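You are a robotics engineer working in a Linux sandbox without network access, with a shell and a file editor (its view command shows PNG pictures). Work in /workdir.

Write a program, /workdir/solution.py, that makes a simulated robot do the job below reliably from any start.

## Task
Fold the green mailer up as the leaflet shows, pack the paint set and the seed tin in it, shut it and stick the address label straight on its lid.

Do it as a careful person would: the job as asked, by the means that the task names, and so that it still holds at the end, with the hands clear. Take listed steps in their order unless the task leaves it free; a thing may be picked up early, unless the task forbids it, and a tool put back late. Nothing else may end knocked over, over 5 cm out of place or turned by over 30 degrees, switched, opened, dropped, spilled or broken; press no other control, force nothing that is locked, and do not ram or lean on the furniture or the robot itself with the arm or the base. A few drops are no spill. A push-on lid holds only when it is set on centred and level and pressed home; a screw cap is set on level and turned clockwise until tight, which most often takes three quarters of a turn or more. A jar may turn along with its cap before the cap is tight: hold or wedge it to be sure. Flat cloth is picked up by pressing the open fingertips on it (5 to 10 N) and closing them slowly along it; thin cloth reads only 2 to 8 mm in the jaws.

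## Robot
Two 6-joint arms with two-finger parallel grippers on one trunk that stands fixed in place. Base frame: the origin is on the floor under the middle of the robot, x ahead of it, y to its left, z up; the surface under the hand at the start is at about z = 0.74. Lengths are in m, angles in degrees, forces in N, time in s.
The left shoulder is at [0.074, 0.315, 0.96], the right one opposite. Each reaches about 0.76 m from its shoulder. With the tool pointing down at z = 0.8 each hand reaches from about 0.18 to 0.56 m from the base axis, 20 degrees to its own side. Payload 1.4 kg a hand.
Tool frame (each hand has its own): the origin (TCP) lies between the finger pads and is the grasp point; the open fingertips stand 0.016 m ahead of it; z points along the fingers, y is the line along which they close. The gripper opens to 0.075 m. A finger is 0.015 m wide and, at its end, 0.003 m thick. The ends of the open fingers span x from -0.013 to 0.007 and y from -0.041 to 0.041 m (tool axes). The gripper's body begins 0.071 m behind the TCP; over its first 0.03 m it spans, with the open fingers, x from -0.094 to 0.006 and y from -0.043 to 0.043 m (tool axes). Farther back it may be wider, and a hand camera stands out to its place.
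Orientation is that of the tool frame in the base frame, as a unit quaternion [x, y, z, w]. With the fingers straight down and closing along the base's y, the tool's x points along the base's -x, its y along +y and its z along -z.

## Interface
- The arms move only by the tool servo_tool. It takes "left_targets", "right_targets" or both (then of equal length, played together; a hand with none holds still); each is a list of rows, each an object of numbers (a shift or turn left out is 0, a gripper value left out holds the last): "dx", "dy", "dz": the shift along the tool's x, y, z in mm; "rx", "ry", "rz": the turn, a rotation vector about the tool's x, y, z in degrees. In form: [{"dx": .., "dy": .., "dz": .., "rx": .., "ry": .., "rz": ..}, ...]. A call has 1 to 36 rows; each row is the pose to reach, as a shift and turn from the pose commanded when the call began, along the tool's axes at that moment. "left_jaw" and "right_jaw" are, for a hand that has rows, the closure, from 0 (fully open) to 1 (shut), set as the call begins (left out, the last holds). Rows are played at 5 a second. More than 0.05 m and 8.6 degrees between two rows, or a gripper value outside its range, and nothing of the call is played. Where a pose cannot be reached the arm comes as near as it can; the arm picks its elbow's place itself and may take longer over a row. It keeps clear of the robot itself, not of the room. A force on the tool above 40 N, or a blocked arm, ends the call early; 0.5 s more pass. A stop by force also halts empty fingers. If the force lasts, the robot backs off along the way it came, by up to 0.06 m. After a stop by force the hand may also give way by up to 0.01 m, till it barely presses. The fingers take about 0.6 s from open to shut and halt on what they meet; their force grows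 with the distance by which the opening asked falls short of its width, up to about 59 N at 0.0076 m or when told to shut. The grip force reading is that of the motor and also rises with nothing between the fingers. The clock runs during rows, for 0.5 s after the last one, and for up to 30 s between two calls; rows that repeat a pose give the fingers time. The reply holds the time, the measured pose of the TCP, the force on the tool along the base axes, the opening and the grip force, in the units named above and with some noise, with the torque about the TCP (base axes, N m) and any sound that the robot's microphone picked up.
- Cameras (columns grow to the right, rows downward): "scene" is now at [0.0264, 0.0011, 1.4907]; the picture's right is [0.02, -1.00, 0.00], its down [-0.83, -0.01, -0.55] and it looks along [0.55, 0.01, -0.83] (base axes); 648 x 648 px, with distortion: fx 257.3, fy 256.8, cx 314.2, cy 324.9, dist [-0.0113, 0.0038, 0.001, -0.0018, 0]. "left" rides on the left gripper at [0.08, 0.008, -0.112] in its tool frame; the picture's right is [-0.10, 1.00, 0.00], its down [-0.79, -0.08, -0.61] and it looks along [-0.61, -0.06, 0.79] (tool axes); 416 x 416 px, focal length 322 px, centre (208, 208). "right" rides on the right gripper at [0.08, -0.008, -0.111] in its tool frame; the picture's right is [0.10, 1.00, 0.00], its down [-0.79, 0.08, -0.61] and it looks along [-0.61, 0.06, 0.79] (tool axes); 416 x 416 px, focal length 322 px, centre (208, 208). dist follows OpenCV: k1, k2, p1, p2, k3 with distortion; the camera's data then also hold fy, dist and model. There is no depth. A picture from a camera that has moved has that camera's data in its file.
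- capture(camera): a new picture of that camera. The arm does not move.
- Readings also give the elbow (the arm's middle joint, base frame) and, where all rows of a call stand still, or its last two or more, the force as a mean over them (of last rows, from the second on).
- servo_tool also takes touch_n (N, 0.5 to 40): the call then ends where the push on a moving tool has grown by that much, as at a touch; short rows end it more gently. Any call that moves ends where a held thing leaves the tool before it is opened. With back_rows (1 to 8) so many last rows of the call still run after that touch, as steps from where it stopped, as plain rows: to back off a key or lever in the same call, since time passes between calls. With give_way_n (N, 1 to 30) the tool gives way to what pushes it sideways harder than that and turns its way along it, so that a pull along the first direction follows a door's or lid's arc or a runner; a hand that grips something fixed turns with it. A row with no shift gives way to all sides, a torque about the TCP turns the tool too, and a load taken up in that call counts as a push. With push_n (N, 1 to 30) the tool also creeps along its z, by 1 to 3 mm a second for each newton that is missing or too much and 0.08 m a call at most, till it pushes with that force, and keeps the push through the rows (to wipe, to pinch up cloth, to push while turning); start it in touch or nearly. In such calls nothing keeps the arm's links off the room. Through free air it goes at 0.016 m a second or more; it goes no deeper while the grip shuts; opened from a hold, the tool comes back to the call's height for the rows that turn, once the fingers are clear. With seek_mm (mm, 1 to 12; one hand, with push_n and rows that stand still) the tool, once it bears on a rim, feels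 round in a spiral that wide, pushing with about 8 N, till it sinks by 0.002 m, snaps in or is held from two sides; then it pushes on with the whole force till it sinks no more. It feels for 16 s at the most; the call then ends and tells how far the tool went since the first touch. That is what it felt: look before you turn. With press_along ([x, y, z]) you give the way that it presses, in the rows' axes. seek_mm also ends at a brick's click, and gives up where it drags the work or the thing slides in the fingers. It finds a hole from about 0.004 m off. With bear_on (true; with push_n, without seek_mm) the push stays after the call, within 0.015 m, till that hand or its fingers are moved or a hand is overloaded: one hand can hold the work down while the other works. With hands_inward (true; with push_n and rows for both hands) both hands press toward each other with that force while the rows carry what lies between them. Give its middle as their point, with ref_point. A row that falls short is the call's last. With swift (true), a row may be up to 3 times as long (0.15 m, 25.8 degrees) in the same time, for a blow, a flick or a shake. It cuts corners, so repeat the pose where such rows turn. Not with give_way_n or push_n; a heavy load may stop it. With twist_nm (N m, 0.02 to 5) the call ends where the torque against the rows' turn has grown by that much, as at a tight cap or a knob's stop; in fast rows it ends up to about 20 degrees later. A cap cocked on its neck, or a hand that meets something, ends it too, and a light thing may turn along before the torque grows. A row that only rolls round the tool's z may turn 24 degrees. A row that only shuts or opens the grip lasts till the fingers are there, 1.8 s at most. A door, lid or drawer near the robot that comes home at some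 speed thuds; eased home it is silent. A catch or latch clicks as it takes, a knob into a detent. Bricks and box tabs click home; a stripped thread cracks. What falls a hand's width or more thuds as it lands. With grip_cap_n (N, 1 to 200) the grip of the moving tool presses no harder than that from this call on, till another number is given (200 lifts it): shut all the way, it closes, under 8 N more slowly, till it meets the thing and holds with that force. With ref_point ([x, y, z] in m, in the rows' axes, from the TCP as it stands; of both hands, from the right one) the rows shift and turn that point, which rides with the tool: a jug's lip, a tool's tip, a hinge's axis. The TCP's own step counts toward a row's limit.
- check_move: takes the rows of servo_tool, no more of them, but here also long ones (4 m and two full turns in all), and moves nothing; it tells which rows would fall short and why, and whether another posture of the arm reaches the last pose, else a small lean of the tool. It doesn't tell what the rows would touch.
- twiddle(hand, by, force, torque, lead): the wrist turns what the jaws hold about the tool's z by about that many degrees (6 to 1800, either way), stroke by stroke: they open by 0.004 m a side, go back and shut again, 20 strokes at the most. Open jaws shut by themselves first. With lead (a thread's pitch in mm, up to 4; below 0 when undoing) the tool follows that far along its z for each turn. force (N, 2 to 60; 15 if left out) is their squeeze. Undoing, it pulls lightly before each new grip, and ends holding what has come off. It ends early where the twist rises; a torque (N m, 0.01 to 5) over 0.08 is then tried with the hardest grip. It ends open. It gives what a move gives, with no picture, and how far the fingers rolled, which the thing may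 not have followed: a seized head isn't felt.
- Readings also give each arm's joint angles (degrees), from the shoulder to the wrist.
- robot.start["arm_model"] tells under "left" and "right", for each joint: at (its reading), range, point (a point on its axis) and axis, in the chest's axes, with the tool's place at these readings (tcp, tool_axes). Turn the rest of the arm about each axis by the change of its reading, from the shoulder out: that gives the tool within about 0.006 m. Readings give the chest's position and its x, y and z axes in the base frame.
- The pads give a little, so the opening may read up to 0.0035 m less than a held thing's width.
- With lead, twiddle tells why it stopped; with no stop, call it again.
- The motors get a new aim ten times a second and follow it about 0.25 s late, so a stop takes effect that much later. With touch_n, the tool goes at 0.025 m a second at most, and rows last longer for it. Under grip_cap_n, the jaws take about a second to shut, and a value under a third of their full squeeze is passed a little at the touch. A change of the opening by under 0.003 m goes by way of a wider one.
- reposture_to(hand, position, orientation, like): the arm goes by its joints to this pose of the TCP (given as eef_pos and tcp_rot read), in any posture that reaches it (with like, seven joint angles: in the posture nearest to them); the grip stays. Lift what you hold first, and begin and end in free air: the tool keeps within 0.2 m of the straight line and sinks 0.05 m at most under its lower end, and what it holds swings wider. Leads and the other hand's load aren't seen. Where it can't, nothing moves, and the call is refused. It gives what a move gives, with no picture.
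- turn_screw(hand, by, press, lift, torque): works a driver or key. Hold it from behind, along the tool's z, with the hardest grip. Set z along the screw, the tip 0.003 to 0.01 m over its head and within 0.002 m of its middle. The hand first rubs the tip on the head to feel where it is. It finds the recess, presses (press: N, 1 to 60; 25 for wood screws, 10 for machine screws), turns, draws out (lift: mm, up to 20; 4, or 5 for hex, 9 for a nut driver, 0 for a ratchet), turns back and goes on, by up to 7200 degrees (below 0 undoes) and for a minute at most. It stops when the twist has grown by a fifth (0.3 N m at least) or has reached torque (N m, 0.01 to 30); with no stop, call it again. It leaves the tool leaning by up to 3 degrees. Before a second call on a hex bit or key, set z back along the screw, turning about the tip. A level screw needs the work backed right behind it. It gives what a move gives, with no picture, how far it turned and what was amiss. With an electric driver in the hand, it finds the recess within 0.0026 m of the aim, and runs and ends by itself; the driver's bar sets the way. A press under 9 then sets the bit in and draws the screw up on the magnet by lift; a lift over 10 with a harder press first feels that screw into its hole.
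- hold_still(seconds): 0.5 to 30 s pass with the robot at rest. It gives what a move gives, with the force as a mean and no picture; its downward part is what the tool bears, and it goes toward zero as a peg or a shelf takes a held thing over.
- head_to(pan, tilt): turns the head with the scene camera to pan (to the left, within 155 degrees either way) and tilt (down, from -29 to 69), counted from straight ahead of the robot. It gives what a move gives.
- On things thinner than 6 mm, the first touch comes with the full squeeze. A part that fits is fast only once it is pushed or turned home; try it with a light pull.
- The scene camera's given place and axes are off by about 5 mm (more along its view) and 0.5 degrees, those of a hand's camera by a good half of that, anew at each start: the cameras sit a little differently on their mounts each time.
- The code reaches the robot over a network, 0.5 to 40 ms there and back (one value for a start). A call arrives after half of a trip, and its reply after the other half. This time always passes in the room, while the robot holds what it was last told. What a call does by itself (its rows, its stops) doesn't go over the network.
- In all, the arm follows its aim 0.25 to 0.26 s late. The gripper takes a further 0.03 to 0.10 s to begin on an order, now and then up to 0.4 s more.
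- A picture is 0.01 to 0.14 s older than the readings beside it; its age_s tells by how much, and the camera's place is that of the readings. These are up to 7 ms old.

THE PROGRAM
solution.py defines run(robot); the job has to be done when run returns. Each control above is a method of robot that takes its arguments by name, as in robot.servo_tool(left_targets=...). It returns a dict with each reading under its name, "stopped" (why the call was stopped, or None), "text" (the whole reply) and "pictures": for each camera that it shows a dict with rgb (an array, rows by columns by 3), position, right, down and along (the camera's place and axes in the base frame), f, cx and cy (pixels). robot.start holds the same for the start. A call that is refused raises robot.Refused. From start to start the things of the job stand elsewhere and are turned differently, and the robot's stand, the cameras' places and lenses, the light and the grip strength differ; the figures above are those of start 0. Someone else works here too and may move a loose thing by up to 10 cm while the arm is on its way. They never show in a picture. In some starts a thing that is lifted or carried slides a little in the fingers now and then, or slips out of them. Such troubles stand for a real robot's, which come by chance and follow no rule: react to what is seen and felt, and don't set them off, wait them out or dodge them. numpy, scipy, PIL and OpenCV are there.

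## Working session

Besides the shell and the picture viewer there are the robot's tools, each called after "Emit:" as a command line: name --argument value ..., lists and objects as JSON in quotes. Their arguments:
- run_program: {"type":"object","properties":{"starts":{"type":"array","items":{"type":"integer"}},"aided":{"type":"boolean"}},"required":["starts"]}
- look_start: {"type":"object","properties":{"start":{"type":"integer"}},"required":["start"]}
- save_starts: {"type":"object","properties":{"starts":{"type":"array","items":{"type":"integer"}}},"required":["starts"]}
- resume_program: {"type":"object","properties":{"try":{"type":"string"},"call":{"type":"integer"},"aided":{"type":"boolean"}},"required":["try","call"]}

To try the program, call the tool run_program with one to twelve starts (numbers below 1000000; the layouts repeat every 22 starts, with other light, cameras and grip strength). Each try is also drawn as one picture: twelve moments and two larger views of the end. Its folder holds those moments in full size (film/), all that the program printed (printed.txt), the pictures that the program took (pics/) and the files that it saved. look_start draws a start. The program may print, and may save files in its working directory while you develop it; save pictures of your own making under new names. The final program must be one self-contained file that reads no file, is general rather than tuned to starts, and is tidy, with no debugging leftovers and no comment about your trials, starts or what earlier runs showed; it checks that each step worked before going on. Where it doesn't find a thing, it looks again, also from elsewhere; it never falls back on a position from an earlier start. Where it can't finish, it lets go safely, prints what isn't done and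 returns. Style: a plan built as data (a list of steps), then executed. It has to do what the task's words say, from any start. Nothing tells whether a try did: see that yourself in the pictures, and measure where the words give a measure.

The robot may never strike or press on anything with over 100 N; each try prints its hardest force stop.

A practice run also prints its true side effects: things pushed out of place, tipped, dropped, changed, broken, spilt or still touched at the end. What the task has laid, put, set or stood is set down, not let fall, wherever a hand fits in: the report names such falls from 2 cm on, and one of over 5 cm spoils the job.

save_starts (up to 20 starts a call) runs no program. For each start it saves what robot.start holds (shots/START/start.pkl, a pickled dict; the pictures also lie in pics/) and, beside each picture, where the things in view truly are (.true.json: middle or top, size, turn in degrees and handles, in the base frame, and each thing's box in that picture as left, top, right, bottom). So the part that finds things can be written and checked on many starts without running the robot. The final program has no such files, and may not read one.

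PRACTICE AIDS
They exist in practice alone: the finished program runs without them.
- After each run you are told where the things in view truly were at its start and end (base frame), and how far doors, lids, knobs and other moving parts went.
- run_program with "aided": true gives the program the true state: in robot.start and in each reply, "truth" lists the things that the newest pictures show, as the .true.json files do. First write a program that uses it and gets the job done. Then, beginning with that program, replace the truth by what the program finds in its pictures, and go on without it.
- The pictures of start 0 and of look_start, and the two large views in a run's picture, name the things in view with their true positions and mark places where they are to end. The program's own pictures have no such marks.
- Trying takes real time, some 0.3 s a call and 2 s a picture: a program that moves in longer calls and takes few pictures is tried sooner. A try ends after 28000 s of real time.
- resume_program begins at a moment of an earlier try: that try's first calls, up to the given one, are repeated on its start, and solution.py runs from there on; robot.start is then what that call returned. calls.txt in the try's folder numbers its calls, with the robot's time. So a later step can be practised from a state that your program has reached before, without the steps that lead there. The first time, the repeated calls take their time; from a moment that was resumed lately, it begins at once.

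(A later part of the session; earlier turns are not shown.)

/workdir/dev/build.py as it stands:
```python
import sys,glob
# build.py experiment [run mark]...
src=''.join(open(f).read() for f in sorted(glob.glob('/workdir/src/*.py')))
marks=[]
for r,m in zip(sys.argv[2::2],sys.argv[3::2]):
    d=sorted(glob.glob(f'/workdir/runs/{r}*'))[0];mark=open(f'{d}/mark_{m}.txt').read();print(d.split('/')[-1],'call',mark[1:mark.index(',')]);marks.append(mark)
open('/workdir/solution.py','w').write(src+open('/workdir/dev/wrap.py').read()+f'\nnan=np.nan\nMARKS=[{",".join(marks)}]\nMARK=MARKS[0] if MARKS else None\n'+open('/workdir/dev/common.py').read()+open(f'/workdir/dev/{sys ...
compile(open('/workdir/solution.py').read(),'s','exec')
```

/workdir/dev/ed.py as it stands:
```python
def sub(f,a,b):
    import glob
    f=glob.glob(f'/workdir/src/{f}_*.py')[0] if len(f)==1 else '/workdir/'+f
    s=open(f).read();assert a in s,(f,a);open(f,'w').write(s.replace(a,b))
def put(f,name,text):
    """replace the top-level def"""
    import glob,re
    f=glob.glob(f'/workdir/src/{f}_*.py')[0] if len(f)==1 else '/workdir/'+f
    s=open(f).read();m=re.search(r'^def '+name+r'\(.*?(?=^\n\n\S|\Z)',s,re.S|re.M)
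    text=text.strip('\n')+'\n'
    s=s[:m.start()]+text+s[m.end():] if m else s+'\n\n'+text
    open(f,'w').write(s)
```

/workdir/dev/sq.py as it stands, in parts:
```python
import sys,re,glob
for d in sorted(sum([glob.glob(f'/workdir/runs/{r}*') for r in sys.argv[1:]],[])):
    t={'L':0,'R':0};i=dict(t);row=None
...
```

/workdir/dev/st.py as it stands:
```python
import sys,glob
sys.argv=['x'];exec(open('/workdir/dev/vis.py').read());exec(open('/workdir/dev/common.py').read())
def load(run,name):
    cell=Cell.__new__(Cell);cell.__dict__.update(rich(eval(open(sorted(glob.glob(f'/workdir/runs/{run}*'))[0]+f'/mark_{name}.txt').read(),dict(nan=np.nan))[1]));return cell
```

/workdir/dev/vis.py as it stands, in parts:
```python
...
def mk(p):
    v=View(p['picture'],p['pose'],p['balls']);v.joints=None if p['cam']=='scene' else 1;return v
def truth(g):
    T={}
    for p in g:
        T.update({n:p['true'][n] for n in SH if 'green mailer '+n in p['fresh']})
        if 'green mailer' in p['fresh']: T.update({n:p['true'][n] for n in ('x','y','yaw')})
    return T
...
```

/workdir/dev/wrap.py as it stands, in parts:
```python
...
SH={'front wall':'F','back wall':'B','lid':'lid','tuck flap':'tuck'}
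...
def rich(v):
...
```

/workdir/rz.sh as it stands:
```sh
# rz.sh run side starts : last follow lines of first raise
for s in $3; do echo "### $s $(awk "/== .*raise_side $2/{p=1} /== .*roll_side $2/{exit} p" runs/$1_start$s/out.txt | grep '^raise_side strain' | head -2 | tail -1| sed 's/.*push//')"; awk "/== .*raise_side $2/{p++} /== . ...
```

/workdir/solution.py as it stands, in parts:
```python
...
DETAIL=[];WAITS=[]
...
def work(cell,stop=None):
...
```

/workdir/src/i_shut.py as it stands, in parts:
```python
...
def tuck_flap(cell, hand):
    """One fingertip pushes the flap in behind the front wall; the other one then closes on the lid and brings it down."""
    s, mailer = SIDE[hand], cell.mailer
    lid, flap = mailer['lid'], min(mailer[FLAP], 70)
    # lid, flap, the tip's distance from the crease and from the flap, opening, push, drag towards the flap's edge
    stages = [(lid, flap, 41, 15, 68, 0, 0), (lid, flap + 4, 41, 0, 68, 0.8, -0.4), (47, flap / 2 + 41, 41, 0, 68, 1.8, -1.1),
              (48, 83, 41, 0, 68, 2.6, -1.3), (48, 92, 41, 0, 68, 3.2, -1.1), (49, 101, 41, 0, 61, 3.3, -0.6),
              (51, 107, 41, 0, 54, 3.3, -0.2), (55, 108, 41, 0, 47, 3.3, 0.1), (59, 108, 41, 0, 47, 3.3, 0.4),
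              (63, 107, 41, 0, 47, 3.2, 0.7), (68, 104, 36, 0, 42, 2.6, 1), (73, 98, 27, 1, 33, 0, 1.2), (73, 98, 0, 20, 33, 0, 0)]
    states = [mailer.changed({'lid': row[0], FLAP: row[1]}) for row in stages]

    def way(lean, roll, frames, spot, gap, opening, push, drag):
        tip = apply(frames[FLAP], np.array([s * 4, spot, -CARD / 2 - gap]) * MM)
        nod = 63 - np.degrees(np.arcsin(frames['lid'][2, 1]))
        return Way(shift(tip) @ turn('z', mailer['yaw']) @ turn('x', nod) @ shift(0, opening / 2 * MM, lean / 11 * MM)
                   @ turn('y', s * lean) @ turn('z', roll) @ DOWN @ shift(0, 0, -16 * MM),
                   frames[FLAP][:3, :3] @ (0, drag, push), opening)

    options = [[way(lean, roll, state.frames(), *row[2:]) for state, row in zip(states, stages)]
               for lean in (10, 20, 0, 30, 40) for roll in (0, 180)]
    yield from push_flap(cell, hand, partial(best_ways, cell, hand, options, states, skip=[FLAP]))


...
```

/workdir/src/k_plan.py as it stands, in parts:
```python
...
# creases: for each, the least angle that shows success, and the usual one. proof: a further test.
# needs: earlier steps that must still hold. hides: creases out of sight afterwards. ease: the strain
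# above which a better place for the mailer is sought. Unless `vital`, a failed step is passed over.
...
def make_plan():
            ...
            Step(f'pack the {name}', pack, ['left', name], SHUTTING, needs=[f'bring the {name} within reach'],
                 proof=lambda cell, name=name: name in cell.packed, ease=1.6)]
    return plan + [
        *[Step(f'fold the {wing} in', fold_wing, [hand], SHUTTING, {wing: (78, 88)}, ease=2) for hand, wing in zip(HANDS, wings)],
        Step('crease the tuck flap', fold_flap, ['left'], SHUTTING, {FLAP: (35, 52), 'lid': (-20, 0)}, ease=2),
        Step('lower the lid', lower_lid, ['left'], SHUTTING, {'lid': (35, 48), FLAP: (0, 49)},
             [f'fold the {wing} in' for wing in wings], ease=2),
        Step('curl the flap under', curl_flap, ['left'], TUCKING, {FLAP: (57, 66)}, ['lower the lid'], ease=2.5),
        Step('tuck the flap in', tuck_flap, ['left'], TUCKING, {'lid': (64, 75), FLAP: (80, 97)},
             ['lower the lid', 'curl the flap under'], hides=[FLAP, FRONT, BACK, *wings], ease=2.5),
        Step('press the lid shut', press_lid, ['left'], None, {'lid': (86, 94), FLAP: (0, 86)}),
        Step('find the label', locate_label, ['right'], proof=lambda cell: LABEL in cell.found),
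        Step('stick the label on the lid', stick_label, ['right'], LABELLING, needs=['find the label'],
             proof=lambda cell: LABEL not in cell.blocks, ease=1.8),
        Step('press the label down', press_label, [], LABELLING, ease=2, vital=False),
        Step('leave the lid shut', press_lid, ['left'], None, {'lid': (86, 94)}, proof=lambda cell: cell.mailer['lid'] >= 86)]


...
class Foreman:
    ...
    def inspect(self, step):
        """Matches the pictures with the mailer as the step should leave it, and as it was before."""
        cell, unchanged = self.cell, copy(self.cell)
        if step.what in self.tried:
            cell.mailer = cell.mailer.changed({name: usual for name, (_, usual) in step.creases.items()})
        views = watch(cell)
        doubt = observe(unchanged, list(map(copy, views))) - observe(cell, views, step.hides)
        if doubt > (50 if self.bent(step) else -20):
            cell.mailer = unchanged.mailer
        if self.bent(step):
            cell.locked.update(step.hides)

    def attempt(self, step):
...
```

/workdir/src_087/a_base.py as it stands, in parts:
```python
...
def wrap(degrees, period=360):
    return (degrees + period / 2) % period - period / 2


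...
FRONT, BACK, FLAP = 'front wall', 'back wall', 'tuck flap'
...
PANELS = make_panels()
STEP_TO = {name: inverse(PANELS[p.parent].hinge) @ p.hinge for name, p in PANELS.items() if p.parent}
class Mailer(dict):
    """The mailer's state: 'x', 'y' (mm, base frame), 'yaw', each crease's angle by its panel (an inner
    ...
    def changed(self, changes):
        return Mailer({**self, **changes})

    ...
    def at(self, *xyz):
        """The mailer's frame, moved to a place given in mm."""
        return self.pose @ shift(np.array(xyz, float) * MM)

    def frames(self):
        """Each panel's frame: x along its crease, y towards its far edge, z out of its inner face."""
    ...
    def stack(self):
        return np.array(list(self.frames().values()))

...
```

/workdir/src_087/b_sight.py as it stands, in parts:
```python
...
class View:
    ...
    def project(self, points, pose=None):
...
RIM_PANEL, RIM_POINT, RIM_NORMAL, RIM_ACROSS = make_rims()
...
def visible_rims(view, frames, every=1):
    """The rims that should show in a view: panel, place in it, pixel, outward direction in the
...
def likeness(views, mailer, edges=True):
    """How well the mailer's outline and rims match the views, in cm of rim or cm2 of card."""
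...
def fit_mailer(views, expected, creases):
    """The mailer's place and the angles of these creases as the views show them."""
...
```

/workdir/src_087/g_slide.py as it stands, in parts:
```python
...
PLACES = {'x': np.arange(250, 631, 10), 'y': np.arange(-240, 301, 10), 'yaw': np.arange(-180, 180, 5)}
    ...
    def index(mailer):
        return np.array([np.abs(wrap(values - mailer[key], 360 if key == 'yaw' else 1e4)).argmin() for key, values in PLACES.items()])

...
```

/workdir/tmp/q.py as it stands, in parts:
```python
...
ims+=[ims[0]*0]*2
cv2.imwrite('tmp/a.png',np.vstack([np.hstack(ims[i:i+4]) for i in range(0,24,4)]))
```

```bash
cd /workdir; d=$(ls -d runs/* | tail -1); sed -n '1,18p' $d/out.txt | sed 's/^[0-9]* #[0-9]* *//;s/ w0//g;s/\.push_flap//' | cut -c1-150; cat src/b_sight.py; cat dev/ev.py
```

```text
== 1833s #1276 curl_flap left 
  strain 0.6 
  seen x=433 yaw=-88 F=94 B=92 lid=38 tuck=66 Lfe=90 Lbe=90 Lo=90 Lt=90 Li=180 Lw=89 Rfe=90 Rbe=90 Ro=90 Rt=90 Ri=180 Rw=88 |
== 1874s #1319 tuck_flap left 
  strain 0.4 
.t l[-4,-28,162] e[0,-1,-3] F[-0.1,0.0,0.8] w68 r[-10,64,49] e[0,0,0] F[-0.1,0.2,-0.3] x=432 yaw=-88 F=90 B=91 lid=38 tuck=65 Lo=90 Lt=90 Li=179 Lw=88
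      w 68 front [ 43.9 -14.4] rear [110.4 -27.4] [91.2 38.1 64.6] True
.t l[-6,-23,145] e[-2,0,-2] F[0.2,0.5,-0.3] w68 r[-10,62,49] e[0,-3,0] F[0.3,-0.7,-0.0] x=430 tuck=68
      w 68 front [38.2 -0.9] rear [ 92.7 -25.4] [91.2 39.5 68.1] True
.t l[-6,-29,134] e[-2,4,2] F[0.2,1.6,-1.0] w68 r[-10,60,49] e[0,-4,0] F[-0.8,-0.8,-0.4] lid=45 tuck=79
      w 68 front [38.3 -0.8] rear [ 90.1 -25.1] [91.2 45.1 78.6] True
.t l[-7,-23,127] e[-2,7,2] F[0.1,1.3,-0.5] w68 r[-10,60,49] e[0,-5,0] F[-0.3,-2.1,-0.2] tuck=92
      w 68 front [37.8  0.4] rear [ 82.  -25.3] [91.2 45.5 91.5] True
.t l[-8,-18,121] e[-3,7,1] F[0.4,1.9,-0.5] w69 r[-10,58,48] e[0,-6,-1] F[-0.1,-2.5,-0.1] x=428 tuck=100
      w 69 front [38.3  2.1] rear [ 73.9 -25.7] [91.2 46.  99.8] True
.t l[-8,-19,116] e[-3,6,2] F[0.2,2.5,-0.7] w62 r[-10,59,48] e[0,-6,-1] F[-0.2,-2.4,-0.3] lid=47 tuck=107
      w 62 front [38.5  1.9] rear [ 71.5 -20. ] [ 91.2  47.3 106.9] True
.t l[-7,-21,109] e[-2,4,1] F[0.3,3.0,-0.8] w54 r[-10,58,48] e[0,-6,-1] F[-0.3,-2.3,-0.3] tuck=111


# ---------------------------------------------------------------------------------------- sight

def grown(mask, pixels):
    disc = cv2.getStructuringElement(cv2.MORPH_ELLIPSE, (2 * abs(pixels) + 1,) * 2)
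    return (cv2.dilate if pixels > 0 else cv2.erode)(mask.astype(np.uint8), disc) > 0


def blurred(image, pixels):
    return cv2.GaussianBlur(image.astype(np.float32), (0, 0), pixels)


def sample(image, pixels, beyond=0):
    return map_coordinates(image, [pixels[..., 1], pixels[..., 0]], order=1, cval=beyond, output=float)


def given_pose(picture):
    pose = shift(picture['position'])
    pose[:3, :3] = Rotation.from_matrix(
        np.column_stack([picture['right'], picture['down'], picture['along']])).as_matrix()
    return pose


class View:
    """A picture, the best known pose of its camera, and which of its pixels show green card or an arm."""

    def __init__(self, picture, pose, balls=()):
        self.lens, self.pose = picture, pose
        self.rgb = blurred(picture['rgb'], 0.7)
        self.shape = self.rgb.shape[:2]
        red, green, blue = np.moveaxis(self.rgb, -1, 0)
        total = red + green + blue + 40
        self.tint, self.light = green - red, green
        self.green = (self.tint > 0.055 * total) & (green - blue > 0.015 * total)
        near_arm = np.zeros(self.shape, np.uint8)
        for centres, radii in balls:
            depths = apply(inverse(pose), centres)[:, 2]
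            for pixel, radius, depth in zip(self.project(centres), radii, depths):
                if depth > 0.04 and np.abs(pixel).max() < 2000:
                    cv2.circle(near_arm, tuple(map(int, pixel)), int((radius + 0.022) / depth * picture['f']), 1, -1)
        warm = red - blue > 0.06 * total
        self.hidden = grown(grown((near_arm > 0) & ~self.green & ~(warm & (red > 75)), -2), 4).astype(np.float32)
        self.body = blurred(grown(grown(self.green, 3), -3), 2)

    @cached_property
    def edges(self):
        """For eight directions, how clear an edge of the card (0 to 1) lies near each pixel."""
        slopes = [np.gradient(self.tint) / (np.abs(blurred(self.tint, 2)) + 25), np.gradient(1.3 * np.log(self.light + 20))]
        maps = []
        for c, s in zip(*cos_sin(np.arange(8) * 22.5)):
            clear = np.max([np.abs(c * dx + s * dy) - np.abs(c * dy - s * dx) for dy, dx in slopes], 0)
            clear = np.clip(clear / 0.12 - 0.15, 0, 1) * grown(self.green, 2)
            maps.append(blurred(cv2.dilate(clear, np.ones((3, 3))), 1.2))
        return np.array(maps)

    @cached_property
    def votes(self):
        """For each pixel, 1 for card, -1 against it, 0 where an arm hides it."""
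        return (2 * self.body - 1) * (1 - self.hidden)

    def project(self, points, pose=None):
        local = apply(inverse(self.pose if pose is None else pose), points)
        x, y = np.moveaxis(np.clip(local[..., :2] / np.maximum(local[..., 2:], 1e-3), -50, 50), -1, 0)
        if 'dist' in self.lens:
            k1, k2, p1, p2, k3 = self.lens['dist']
            r = np.minimum(x * x + y * y, 4)
            gain = 1 + r * (k1 + r * (k2 + r * k3))
            x, y = (x * gain + 2 * p1 * x * y + p2 * (r + 2 * x * x),
                    y * gain + 2 * p2 * x * y + p1 * (r + 2 * y * y))
        f = self.lens['f']
        return np.stack([f * x + self.lens['cx'], self.lens.get('fy', f) * y + self.lens['cy']], -1)


def make_rims():
    """Points along all panels' outlines: the panel's number, the place and outward normal in its
    frame, and the panel across the crease there (-1 at a cut edge)."""
    names, flat, rows = list(PANELS), Mailer().frames(), []
    for number, (name, panel) in enumerate(PANELS.items()):
        kin = [n for n in names if n == panel.parent or PANELS[n].parent == name]
        for a, b in zip(panel.outline, np.roll(panel.outline, -1, 0)):
            count = int(np.linalg.norm(b - a) / (5 * MM))
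            normal = np.cross(unit(b - a), (0, 0, 1))
            for point in a + np.outer((np.arange(count) + 0.5) / max(count, 1), b - a):
                beyond = apply(flat[name], point + normal * 0.5 * MM)
                across = [names.index(n) for n in kin if outside(n, apply(inverse(flat[n]), beyond)) < 0]
                x, y = abs(beyond[0]) / MM, beyond[1] / MM
                if not (x < 14 and y < -115) and not (x > 225 and 16 < abs(y) < 43):    # notch and tabs
                    rows.append((number, point, normal, across[0] if across else -1))
    return [np.array(column) for column in zip(*rows)]


RIM_PANEL, RIM_POINT, RIM_NORMAL, RIM_ACROSS = make_rims()
SIDES = np.array([panel.sides for panel in PANELS.values()], np.float32)
CORNERS = np.array([np.vstack([panel.outline] + [panel.outline[-1]] * (8 - len(panel.outline))) for panel in PANELS.values()])


def placed(frames, panels, local):
    return np.einsum('nij,nj->ni', frames[panels, :3, :3], local) + frames[panels, :3, 3]


def visible_rims(view, frames, every=1):
    """The rims that should show in a view: panel, place in it, pixel, outward direction in the
    picture, and whether more of the mailer lies behind."""
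    eye, into = view.pose[:3, 3], inverse(frames)
    eyes = apply(into, eye)
    facing = np.sign(eyes[:, 2])
    chosen = np.flatnonzero(((RIM_ACROSS < 0) | (facing[RIM_PANEL] != facing[RIM_ACROSS]))
                            & (np.arange(len(RIM_PANEL)) % every == 0))
    panels, normals = RIM_PANEL[chosen], RIM_NORMAL[chosen]
    local = RIM_POINT[chosen] + np.outer(facing[panels], (0, 0, CARD / 2 * MM))
    points, past = placed(frames, panels, local), placed(frames, panels, local + 3 * MM * normals)

    def crossings(ends):
        ways = into[:, :3, :3] @ (ends - eye).T
        share = -eyes[:, 2:] / (ways[:, 2] + 1e-12)
        beyond = (SIDES[..., :3] @ (eyes[..., None] + ways * share[:, None]).astype(np.float32) - SIDES[..., 3:]).max(1)
        return share * ((beyond < 1.5 * MM) & (np.arange(len(frames))[:, None] != panels))

    share = crossings(points)
    covered, backed = ((share > 0) & (share < 1)).any(0), (crossings(past) > 0.98).any(0)
    slant = np.abs((unit(eye - points) * frames[panels, :3, 2]).sum(1))
    pixels, ahead, aside = view.project([points, placed(frames, panels, local + np.cross((0, 0, MM), normals)), past])
    outward = unit((ahead - pixels)[:, ::-1] * (1, -1))
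    outward *= np.sign(((aside - pixels) * outward).sum(1))[:, None]
    keep = ~covered & (slant > 0.03) & (sample(view.hidden, pixels, 1) < 0.1) & ((points - eye) @ view.pose[:3, 2] > 0.03)
    return panels[keep], local[keep], pixels[keep], outward[keep], backed[keep]


def edge_strengths(view, pixels, outward, backed, reach):
    """How much the picture looks like a panel's rim, at offsets along each outward direction."""
    coarse = reach > 10
    offsets = np.arange(-reach - 2, reach + 2.1, 1.0 if coarse else 0.5)
    line = pixels[:, None] + offsets[:, None] * outward[:, None]
    step = outward[:, None] * (2 if coarse else 0.8)
    if coarse:
        aside = step[..., ::-1] * (1, -1)
        strength = (sample(view.body, line - step) - sample(view.body, line + step)
                    - 1.5 * np.abs(sample(view.body, line - aside) - sample(view.body, line + aside)))
        strength *= ~backed[:, None]
    else:
        inner, outer = sample(view.tint, line - step), sample(view.tint, line + step)
        strength = np.minimum((inner - outer) / (np.abs(inner) + 25), 1)
        inner, outer = sample(view.light, line - step), sample(view.light, line + step)
        shade = 1.5 * np.abs(inner - outer) / (np.maximum(inner, outer) + 20)
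        green = view.green.astype(np.float32)
        strength = np.maximum(strength, np.minimum(shade, 0.5) * backed[:, None] * sample(green, line + 2 * step))
        strength *= sample(green, line - 2 * step)
    return offsets, np.maximum(strength, 0) * (sample(view.hidden, line + 2 * step, 1) < 0.1)


def find_rims(view, frames, reach):
    """Rims found within `reach` pixels of where they should be: panel, place, pixel found, direction."""
    panels, local, pixels, outward, backed = visible_rims(view, frames)
    offsets, strength = edge_strengths(view, pixels, outward, backed, reach)
    best = offsets[(strength * np.exp(-0.5 * (offsets / reach) ** 2)).argmax(1)]
    peak = strength ** 2 * (np.abs(offsets - best[:, None]) <= 1.5)
    offset = (peak * offsets).sum(1) / (peak.sum(1) + 1e-9)
    found = peak.max(1) > 0.15 ** 2
    return panels[found], local[found], (pixels + offset[:, None] * outward)[found], outward[found]


def fit_rims(views, model, spread, reaches, start=None):
    """Finds the numbers for which model(numbers) = (camera poses, mailer) best matches the views.
    Gives them and how many rim points of each view agree."""
    spread = np.asarray(spread, float)
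    numbers = np.zeros(len(spread)) if start is None else np.array(start, float)

    def state(values):
        poses, mailer = model(values)
        return poses, mailer.stack()

    def misses(values):
        poses, frames = state(values)
        return [((view.project(placed(frames, panels, local), pose) - pixels) * outward).sum(1)
                for view, pose, (panels, local, pixels, outward) in zip(views, poses, rims)]

    for reach in reaches:
        poses, frames = state(numbers)
        for view, pose in zip(views, poses):
            view.pose = pose
        rims = [find_rims(view, frames, reach) for view in views]
        miss = np.concatenate(misses(numbers))
        slope = np.array([np.concatenate(misses(numbers + nudge)) - miss for nudge in np.diag(spread / 1000)]).T * 1000
        change, noise = np.zeros(len(spread)), max(reach / 5, 0.6)
        for tolerance in noise * np.array([6, 3, 2, 1, 1, 1]):
            weight = 0.15 / noise ** 2 / (1 + ((miss + slope @ change) / tolerance) ** 2)
            change = -np.linalg.solve((slope.T * weight) @ slope + np.eye(len(spread)),
                                      (slope.T * weight) @ miss + numbers / spread)
        numbers = numbers + change * spread
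    for view, pose in zip(views, state(numbers)[0]):
        view.pose = pose
    return numbers, np.array([(np.abs(miss) < 2).sum() for miss in misses(numbers)])


def likeness(views, mailer, edges=True):
    """How well the mailer's outline and rims match the views, in cm of rim or cm2 of card."""
    frames, total = mailer.stack(), 0
    for view in views:
        filled = np.zeros(view.shape, np.uint8)
        for corners in np.round(view.project(apply(frames, CORNERS)) * 8).astype(np.int32):
            cv2.fillConvexPoly(filled, corners, 1, shift=3)
        pixel = np.linalg.norm(view.pose[:3, 3] - frames[0, :3, 3]) / view.lens['f'] * 100
        total += cv2.mean(view.votes, filled)[0] * cv2.countNonZero(filled) * pixel ** 2
        if edges:
            _, _, pixels, outward, _ = visible_rims(view, frames, 2)
            direction = np.round(np.degrees(np.arctan2(outward[:, 1], outward[:, 0])) / 22.5).astype(int) % 8
            columns, rows = np.round(pixels).astype(int).T
            total += (view.edges[direction, rows, columns] - 0.35).sum()
    return total


def fit_mailer(views, expected, creases):
    """The mailer's place and the angles of these creases as the views show them."""
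    keys, given = ['x', 'y', 'yaw', *creases], [view.pose for view in views]

    def slid(mailer):
        best = likeness(views, mailer, False)
        for step in (32, 16, 8, 4, 2):
            last = None
            while last is not mailer:
                last = mailer
                for key, size in (('x', 1), ('x', -1), ('y', 1), ('y', -1), ('yaw', 0.4), ('yaw', -0.4)):
                    tried = mailer.changed({key: mailer[key] + size * step})
                    if (score := likeness(views, tried, False)) > best + 0.5:
                        best, mailer = score, tried
        return mailer

    def swung(mailer, name):
        def score(angle):
            return likeness(views, mailer.changed({name: angle})) - 0.02 * abs(angle - expected[name])

        angle = max([mailer[name], *range(0, 185 if 'inner' in name else 121, 8)], key=score)
        return mailer.changed({name: max(angle + np.arange(-4, 5, 2), key=score)})

    def refined(mailer):
        def model(numbers):
            errors = numbers[len(keys):].reshape(-1, 2, 3)
            return ([pose @ rigid(move * MM, rotation) for pose, (move, rotation) in zip(given, errors)],
                    mailer.changed({key: mailer[key] + n for key, n in zip(keys, numbers)}))

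        spread = [20, 20, 10] + [10] * len(creases)
        for view in views:
            spread += [0.2] * 3 + [0.02] * 3 if view.joints is None else [2] * 3 + [0.5] * 3
        return model(fit_rims(views, model, spread, (6, 4, 3, 2))[0])[1]

    mailer = expected
    for _ in range(3):
        before, mailer = mailer, slid(mailer)
        for name in creases:
            mailer = swung(mailer, name)
        mailer = refined(mailer)
        if max(abs(mailer[key] - before[key]) for key in keys) < 6:
            break
    return mailer
import sys,glob,re
A=sys.argv[1:]
exec(open('/workdir/dev/st.py').read())
for run in A:
    d=glob.glob(f'/workdir/runs/{run}')[0]
    marks=sorted(int(re.search(r'mark_(\d+)',m)[1]) for m in glob.glob(d+'/mark_*'))
    P=pickle.load(open(d+'/views.pkl','rb'));G={}
    F=sorted([f for f in glob.glob(d+'/pics/*.png') if '/000_' not in f],key=lambda f:int(f.split('/')[-1].split('_')[0]))
    for p,f in zip(P,F):
        assert p['cam'] in f
        if 'watch' in p: p['picture']['rgb']=cv2.imread(f)[...,::-1].copy()
        if 'watch' in p: G.setdefault(p['watch'],[]).append(p)
    for name,g in G.items():
        if len(g)<3: continue
        mk_=max(m for m in marks if m<g[0]['n'])
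        st=rich(eval(open(d+f'/mark_{mk_}.txt').read(),dict(nan=np.nan))[1])
        e=Mailer(g[0]['mailer']);b=st['mailer'].changed({k:e[k] for k in PLACES});T=truth(g)
        ch=[n for n in STEP_TO if abs(e[n]-b[n])>8 and e[n]==int(e[n]) and 'top' not in n]
        if not ch: continue
        cr=[n for n in STEP_TO if 'top' not in n and n not in st['locked']]
        out=[];t=time.time()
        for m0 in (e,b):
            V=[mk(p) for p in g];m=fit_mailer(V,m0,cr);out.append((likeness(V,m),m))
        print(run[9:],name,f'{time.time()-t:.0f}s d={out[1][0]-out[0][0]:.0f}',*[' '.join(f"{SH.get(n,n)}{m[n]-T[n]:+.0f}" for n in T if abs(wrap(m[n]-T[n]))>8 and 'top' not in n)+' |' for _,m in out],flush=True)
```

```bash
cd /workdir; cat dev/st.py; cat > tmp/v.py <<'E'
import sys,glob,re
exec(open('/workdir/dev/st.py').read())
d='/workdir/runs/090_start14'
P=pickle.load(open(d+'/views.pkl','rb'));G={}
F=sorted([f for f in glob.glob(d+'/pics/*.png') if '/000_' not in f],key=lambda f:int(f.split('/')[-1].split('_')[0]))
print(len(P),len(F))
for p,f in zip(P,F[-len(P):]):
    assert p['cam'] in f
    if 'watch' in p: p['picture']['rgb']=cv2.imread(f)[...,::-1].copy();G.setdefault(p['watch'],[]).append(p)
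print(list(G))
g=[v for k,v in G.items() if 'tuck' in k][0]
e=Mailer(g[0]['mailer']);T=truth(g);print({SH.get(k,k):round(v) for k,v in e.items()},T)
V=[mk(p) for p in g]
for m in (e,e.changed({k:T[k] for k in PLACES})):
    print([(a,round(likeness(V,m.changed({'lid':a})))) for a in range(40,126,5)])
ims=[]
for v,p in zip(V,g):
    im=p['picture']['rgb'].copy()
    _,_,px,_,_=visible_rims(v,e.changed({k:T[k] for k in (*PLACES,'lid',FLAP)}).stack())
    for x,y in px: cv2.circle(im,(int(x),int(y)),0,(255,0,0))
    c=v.project(e.at(0,0,50)[:3,3]).astype(int);h=70 if p['cam']=='scene' else 140
    im=np.pad(im,((h,h),(h,h),(0,0)))[c[1]:c[1]+2*h,c[0]:c[0]+2*h];ims.append(cv2.resize(im,(420,420)))
cv2.imwrite('tmp/a.png',np.hstack(ims)[...,::-1])
E
python3 tmp/v.py
```

```text
import sys,glob
sys.argv=['x'];exec(open('/workdir/dev/vis.py').read());exec(open('/workdir/dev/common.py').read())
def load(run,name):
    cell=Cell.__new__(Cell);cell.__dict__.update(rich(eval(open(sorted(glob.glob(f'/workdir/runs/{run}*'))[0]+f'/mark_{name}.txt').read(),dict(nan=np.nan))[1]));return cell
36 37
['curl_flap1319', 'tuck_flap1392', 'press_lid1411']
{'x': 433, 'y': 0, 'yaw': -88, 'F': 94, 'B': 92, 'lid': 75, 'tuck': 97, 'Lfe': 90, 'Lbe': 90, 'Lo': 90, 'Li': 180, 'Lw': 89, 'Rfe': 90, 'Rbe': 90, 'Ro': 90, 'Ri': 180, 'Rw': 88, 'Lt': 90, 'Rt': 90} {'front wall': 90.2, 'back wall': 91.2, 'lid': 64.7, 'tuck flap': 105.5, 'left outer wall': 89.6, 'left wall top': 89.9, 'right outer wall': 89.6, 'right wall top': 93.1, 'right lid wing': 88.5, 'x': 417.15775511540215, 'y': 1.7746567949032865, 'yaw': -88.0, 'left lid wing': 88.5}
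[(40, 598), (45, 612), (50, 604), (55, 615), (60, 633), (65, 653), (70, 659), (75, 653), (80, 648), (85, 630), (90, 661), (95, 655), (100, 617), (105, 616), (110, 614), (115, 605), (120, 601), (125, 618)]
[(40, 838), (45, 846), (50, 861), (55, 862), (60, 869), (65, 876), (70, 869), (75, 866), (80, 858), (85, 853), (90, 887), (95, 907), (100, 882), (105, 887), (110, 886), (115, 878), (120, 893), (125, 881)]
```

View /workdir/tmp/a.png

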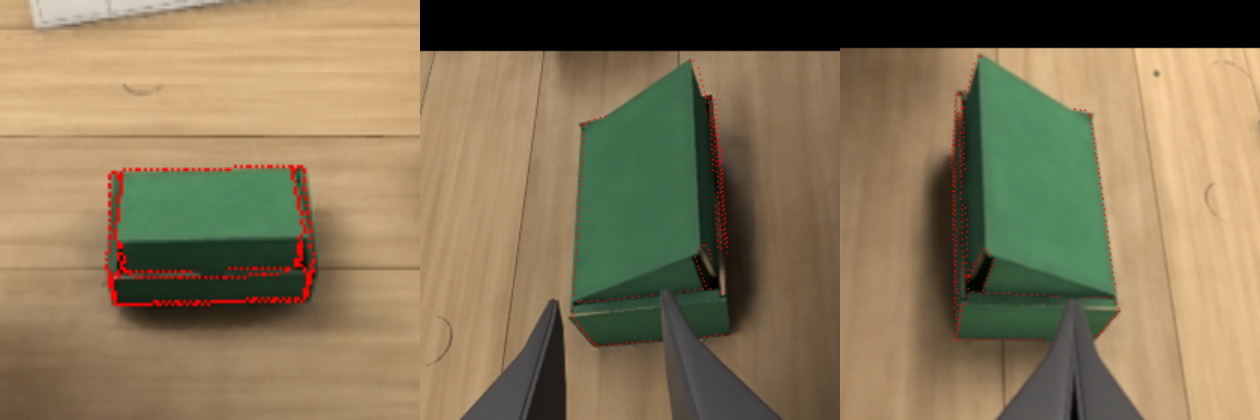

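```bash
cd /workdir; cat dev/vis.py | head -20; grep -n "STEP_TO" src/*.py | head; cat > dev/ev2.py <<'E'
import sys,glob,re
A=sys.argv[1:]
exec(open('/workdir/dev/st.py').read())
steps=A[0].split(',');n_=0
for d in sorted(sum([glob.glob(f'/workdir/runs/{r}*') for r in A[1:]],[])):
    marks=sorted(int(re.search(r'mark_(\d+)',m)[1]) for m in glob.glob(d+'/mark_*'))
    P=pickle.load(open(d+'/views.pkl','rb'));G={}
    F=sorted([f for f in glob.glob(d+'/pics/*.png') if '/000_' not in f],key=lambda f:int(f.split('/')[-1].split('_')[0]))
    for p,f in zip(P,F[-len(P):]):
        assert p['cam'] in f
        if 'watch' in p and any(s in p['watch'] for s in steps): p['picture']['rgb']=cv2.imread(f)[...,::-1].copy();G.setdefault(p['watch'],[]).append(p)
    for name,g in G.items():
        if len(g)<3: continue
        mk_=max(m for m in marks if m<g[0]['n'])
        st=rich(eval(open(d+f'/mark_{mk_}.txt').read(),dict(nan=np.nan))[1])
        e=Mailer(g[0]['mailer']);b=st['mailer'].changed({k:e[k] for k in PLACES});T=truth(g)
        ch=[n for n in STEP_TO if abs(e[n]-b[n])>8 and e[n]==int(e[n]) and 'top' not in n]
        if not ch: continue
        cr=[n for n in STEP_TO if 'top' not in n and n not in st['locked']]
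        out=[];t=time.time();n_+=1
        for m0 in (e,b):
            c=[n for n in cr if m0 is b or 'tuck' not in name or n=='lid']
            V=[mk(p) for p in g];m=fit_mailer(V,m0,c);out.append((likeness(V,m),m,c))
        S=[' '.join(f"{SH.get(n,n)}{m[n]-T[n]:+.0f}" for n in T if abs(wrap(m[n]-T[n]))>(4 if n=='lid' else 8) and n in (*c,*PLACES)) for _,m,c in out]
        if any(S) or 'tuck' in name: print(d[14:].replace('_start','/'),name,f'lid={T.get("lid",0):.0f} d={out[1][0]-out[0][0]:.0f}',' | '.join(S),flush=True)
print(n_)
E
export OMP_NUM_THREADS=1; (python3 dev/ev2.py fold_flap,lower_lid,curl,tuck,press_lid 087 088 089 090 > tmp/ev_a.txt 2>&1 &) ; sleep 5
cp src/b_sight.py tmp/b_old.py
cat > tmp/e.py <<'E'
exec(open('dev/ed.py').read())
sub('b','''    chosen = np.flatnonzero(((RIM_ACROSS < 0) | (facing[RIM_PANEL] != facing[RIM_ACROSS]))
''','''    lid_fold = (RIM_PANEL == LID) & (facing[LID] < 0) & (frames[RIM_ACROSS, :3, 2] @ frames[LID, :3, 2] < 0.75)
    chosen = np.flatnonzero(((RIM_ACROSS < 0) | (facing[RIM_PANEL] != facing[RIM_ACROSS]) | lid_fold)
''')
sub('b','''SIDES = np.array''','''LID = list(PANELS).index('lid')
SIDES = np.array''')
sub('b','''range(0, 185 if 'inner' in name else 121, 8)''','''range(0, 185 if 'inner' in name else 89 if name == 'lid' else 121, 8)''')
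E
python3 tmp/e.py; time python3 dev/ev2.py fold_flap,lower_lid,curl,tuck,press_lid 087 088 089 090 > tmp/ev_b.txt 2>&1; sleep 5; cat tmp/ev_a.txt; echo; cat tmp/ev_b.txt
```

```text
import sys,glob,pickle,time
exec(''.join(open(f).read() for f in sorted(glob.glob('/workdir/src/*.py')))+open('/workdir/dev/wrap.py').read())
def groups(run):
    P=pickle.load(open(glob.glob(f'/workdir/runs/{run}*')[0]+'/views.pkl','rb'));G={}
    for p in P:
        if 'watch' in p: G.setdefault(p['watch'],[]).append(p)
    return G
def mk(p):
    v=View(p['picture'],p['pose'],p['balls']);v.joints=None if p['cam']=='scene' else 1;return v
def truth(g):
    T={}
    for p in g:
        T.update({n:p['true'][n] for n in SH if 'green mailer '+n in p['fresh']})
        if 'green mailer' in p['fresh']: T.update({n:p['true'][n] for n in ('x','y','yaw')})
    return T
def draw(v,m,S=520):
    c=v.project(m.at(0,40,30)[:3,3]);w=200 if v.joints is None else 416
    x,y=(c-w/2).astype(int) if v.joints is None else (0,0)
    im=cv2.resize(v.lens['rgb'][y:y+w,x:x+w,::-1],(S,S),interpolation=cv2.INTER_CUBIC)
    for p in visible_rims(v,m.stack())[2]: cv2.circle(im,tuple(((p-(x,y)+.5)*S/w).astype(int).tolist()),1,(0,0,255),-1)
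src/a_base.py:273:STEP_TO = {name: inverse(PANELS[p.parent].hinge) @ p.hinge for name, p in PANELS.items() if p.parent}
src/a_base.py:298:        angles = [self[name] - self[PANELS[name].parent] * ('inner' in name) for name in STEP_TO]
src/a_base.py:299:        for (name, step), fold in zip(STEP_TO.items(), turn('x', angles)):
src/f_touch.py:189:    creases = [name for name in STEP_TO if 'top' not in name and name not in cell.locked and name not in hidden]
087/14 fold_flap1229 lid=0 d=-185  | tuck-51 Lw+67 Rw-66
087/14 tuck_flap1346 lid=50 d=81  | 
087/14 tuck_flap1416 lid=53 d=214  | 
087/14 tuck_flap1486 lid=53 d=158  | 
087/14 tuck_flap1556 lid=53 d=159  | 
087/17 lower_lid1261 lid=0 d=416 tuck-57 Rw+33 x+26 y-13 yaw-23 | 
087/17 tuck_flap1327 lid=1 d=132 lid+11 | 
087/17 tuck_flap1399 lid=0 d=18  | 
087/17 tuck_flap1471 lid=0 d=17  | 
087/17 tuck_flap1543 lid=0 d=11  | 
087/18 lower_lid1410 lid=47 d=53  | Rw+38 Lw+38
087/18 tuck_flap1484 lid=77 d=33  | lid+64 tuck-48
087/2 lower_lid1331 lid=46 d=-4  | Rw+43
087/2 tuck_flap1401 lid=49 d=154  | 
087/2 tuck_flap1467 lid=50 d=153  | 
087/2 tuck_flap1537 lid=50 d=138  | 
087/2 tuck_flap1603 lid=76 d=-10  | lid+51 tuck-14
087/20 fold_flap1178 lid=0 d=-146  | tuck-31 Lw+40 Rw+33
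087/20 lower_lid1225 lid=49 d=-317  | B+38 lid-80 tuck+46 Rw-12
087/20 tuck_flap1295 lid=53 d=126  | 
087/20 tuck_flap1365 lid=53 d=188  | 
087/20 tuck_flap1435 lid=54 d=157  | F+15
087/20 tuck_flap1505 lid=54 d=153  | F+16
087/3 fold_flap1300 lid=0 d=-62  | Rw+15
087/3 lower_lid1347 lid=48 d=-297  | B+39 lid-78 tuck+31
087/3 tuck_flap1417 lid=52 d=162  | 
087/3 tuck_flap1487 lid=53 d=126  | 
087/3 tuck_flap1557 lid=54 d=154  | Lw+20
087/3 tuck_flap1625 lid=54 d=153 x-8 y+8 | Rw+18
087/8 fold_flap1419 lid=0 d=-211 tuck+123 | tuck-23 Lw+50 Rw+37
087/8 lower_lid1466 lid=47 d=-257  | B+32 lid-67 tuck+42
087/8 tuck_flap1536 lid=51 d=168  | 
087/8 tuck_flap1606 lid=53 d=134  | 
087/8 tuck_flap1676 lid=54 d=137  | 
087/8 tuck_flap1746 lid=54 d=129  | 
087/9 fold_flap1657 lid=0 d=-165  | tuck-33 Rw+27
087/9 lower_lid1704 lid=46 d=1 F+23 | F+22
087/9 tuck_flap1778 lid=72 d=-19  | F+16 lid+60 tuck-43
087/9 press_lid1813 lid=91 d=-19  | lid-7
088/14 tuck_flap1424 lid=44 d=131  | F+13
088/14 tuck_flap1494 lid=65 d=42  | F+20 lid+27 tuck+25
089/14 tuck_flap1420 lid=46 d=60  | 
089/14 tuck_flap1486 lid=50 d=112  | 
090/14 tuck_flap1392 lid=65 d=34 lid+57 | tuck+24
55

087/14 fold_flap1229 lid=0 d=-185  | tuck-51 Lw+67 Rw-66
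087/14 tuck_flap1346 lid=50 d=99  | 
087/14 tuck_flap1416 lid=53 d=200  | 
087/14 tuck_flap1486 lid=53 d=156  | 
087/14 tuck_flap1556 lid=53 d=157  | 
087/17 lower_lid1261 lid=0 d=446 tuck-67 Lw-10 Rw+33 x+31 y-16 yaw-23 | 
087/17 tuck_flap1327 lid=1 d=126 lid+11 | 
087/17 tuck_flap1399 lid=0 d=18  | 
087/17 tuck_flap1471 lid=0 d=17  | 
087/17 tuck_flap1543 lid=0 d=11  | 
087/18 lower_lid1410 lid=47 d=-13  | Rw+39
087/18 tuck_flap1484 lid=77 d=97  | tuck+11 Lw+13 Rw+13
087/2 lower_lid1331 lid=46 d=-11  | Rw+36
087/2 tuck_flap1401 lid=49 d=150  | 
087/2 tuck_flap1467 lid=50 d=150  | 
087/2 tuck_flap1537 lid=50 d=139  | 
087/2 tuck_flap1603 lid=76 d=18  | F+16 tuck+29 Rw+19 Lw+47
087/20 fold_flap1178 lid=0 d=-146  | tuck-31 Lw+40 Rw+33
087/20 lower_lid1225 lid=49 d=-303  | B+38 lid-80 tuck+46 Rw-12
087/20 tuck_flap1295 lid=53 d=129  | 
087/20 tuck_flap1365 lid=53 d=189  | 
087/20 tuck_flap1435 lid=54 d=157  | F+15
087/20 tuck_flap1505 lid=54 d=154  | F+17
087/3 fold_flap1300 lid=0 d=-62  | Rw+15
087/3 lower_lid1347 lid=48 d=-284  | B+39 lid-78 tuck+31
087/3 tuck_flap1417 lid=52 d=152  | 
087/3 tuck_flap1487 lid=53 d=124  | 
087/3 tuck_flap1557 lid=54 d=153  | 
087/3 tuck_flap1625 lid=54 d=144 x-9 | Rw+14
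087/8 fold_flap1419 lid=0 d=-211 tuck+123 | tuck-23 Lw+50 Rw+37
087/8 lower_lid1466 lid=47 d=-247  | B+32 lid-67 tuck+42
087/8 tuck_flap1536 lid=51 d=165  | 
087/8 tuck_flap1606 lid=53 d=136  | 
087/8 tuck_flap1676 lid=54 d=136  | 
087/8 tuck_flap1746 lid=54 d=129  | 
087/9 fold_flap1657 lid=0 d=-165  | tuck-33 Rw+27
087/9 lower_lid1704 lid=46 d=-0 F+22 | F+23
087/9 tuck_flap1778 lid=72 d=24  | F+30 tuck+22 Lw+23
088/14 tuck_flap1424 lid=44 d=125  | F+13
088/14 tuck_flap1494 lid=65 d=68  | F+22
089/14 tuck_flap1420 lid=46 d=62  | 
089/14 tuck_flap1486 lid=50 d=118  | 
090/14 tuck_flap1392 lid=65 d=86  | Lw+8
55
real	2m2.825s
user	2m1.040s
sys	0m0.264s
```

```bash
cd /workdir; cat > tmp/e.py <<'E'
exec(open('dev/ed.py').read())
sub('i','''              (51, 107, 41, 0, 54, 3.3, -0.2), (55, 108, 41, 0, 47, 3.3, 0.1), (59, 108, 41, 0, 47, 3.3, 0.4),
              (63, 107, 41, 0, 47, 3.2, 0.7), (68, 104, 36, 0, 42, 2.6, 1), (73, 98, 27, 1, 33, 0, 1.2), (73, 98, 0, 20, 33, 0, 0)]''',
'''              (51, 107, 41, 0, 54, 3.2, -0.2), (55, 108, 41, 0, 47, 3.1, 0.2), (59, 108, 41, 0, 47, 3.1, 0.5),
              (63, 107, 41, 0, 47, 3, 0.8), (68, 104, 36, 0, 42, 2.2, 1.1), (72, 98, 28, 3, 37, 0, 1.3),
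              (77, 95, 19, 5, 30, -0.4, 1.4), (73, 98, 0, 22, 36, 0, 0)]''')
sub('k',"{'lid': (64, 75), FLAP: (80, 97)}","{'lid': (60, 70), FLAP: (80, 103)}")
sub('k',"{'lid': (86, 94), FLAP: (0, 86)}","{'lid': (86, 92)}")
sub('k',"None, {'lid': (86, 94)}, proof","None, {'lid': (86, 92)}, proof")
sub('k','''            cell.locked.update(step.hides)
''','''            cell.mailer = cell.mailer.changed(dict.fromkeys(step.hides, 90))
            cell.locked.update(step.hides)
''')
sub('k',"hides: creases out of sight afterwards.","hides: creases that end square and out of sight.")
E
python3 tmp/e.py; grep -n "hides" src/k_plan.py; export OMP_NUM_THREADS=1; (timeout 500 python3 dev/sim.py late 10 &  timeout 500 python3 dev/sim.py late 15; wait) >/dev/null 2>&1; tail -n 25 tmp/sim10.txt | cut -c1-140; tail -n 4 tmp/sim15.txt | cut -c1-140
```

```text
12:# needs: earlier steps that must still hold. hides: creases that end square and out of sight. ease: the strain
14:Step = namedtuple('Step', 'what action args station creases needs proof hides ease vital',
53:             ['lower the lid', 'curl the flap under'], hides=[FLAP, FRONT, BACK, *wings], ease=2.5),
155:        doubt = observe(unchanged, list(map(copy, views))) - observe(cell, views, step.hides)
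159:            cell.mailer = cell.mailer.changed(dict.fromkeys(step.hides, 90))
160:            cell.locked.update(step.hides)
== 0s #0 locate left seed tin 
== 2s #3 pack left seed tin 
  strain 0.6 
== 46s #38 locate left paint set 
== 48s #40 pack left paint set 
  strain 0.7 
== 105s #80 fold_wing left 
  strain 0.6 
== 166s #121 fold_wing right 
  strain 0.9 
== 226s #166 fold_flap left 
  strain 0.3 
== 294s #197 lower_lid left 
  strain 0.3 
== 342s #228 curl_flap left 
  strain 0.2 
== 373s #268 tuck_flap left 
  strain 0.5 
== 409s #310 press_lid left 
== 461s #333 locate_label right 
== 467s #337 stick_label right 
  strain 1.3 
== 515s #367 press_label 
  strain 0.0 
ALL DONE 570 cpu 66
  tow [-97, 0] [97, 0] 1x -> 427 -7 -90
== 535s #377 press_label 
  strain 0.0 
ALL DONE 608 cpu 60
```

```bash
cd /workdir; rm -rf src_091; cp -r src src_091; cat > dev/all.py <<'E'
def main(cell):
    DETAIL.extend(['raise_side','roll_side','seat_side','curl_flap','tuck_flap'])
    WAITS.extend(['fold_wing','fold_flap','lower_lid'])
    work(cell)
E
python3 dev/build.py all; python3 -c "import ast;ast.parse(open('solution.py').read())"; df -h /workdir | tail -1
```

```text
/dev/vda        252G  5.9G   76G   8% /
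```

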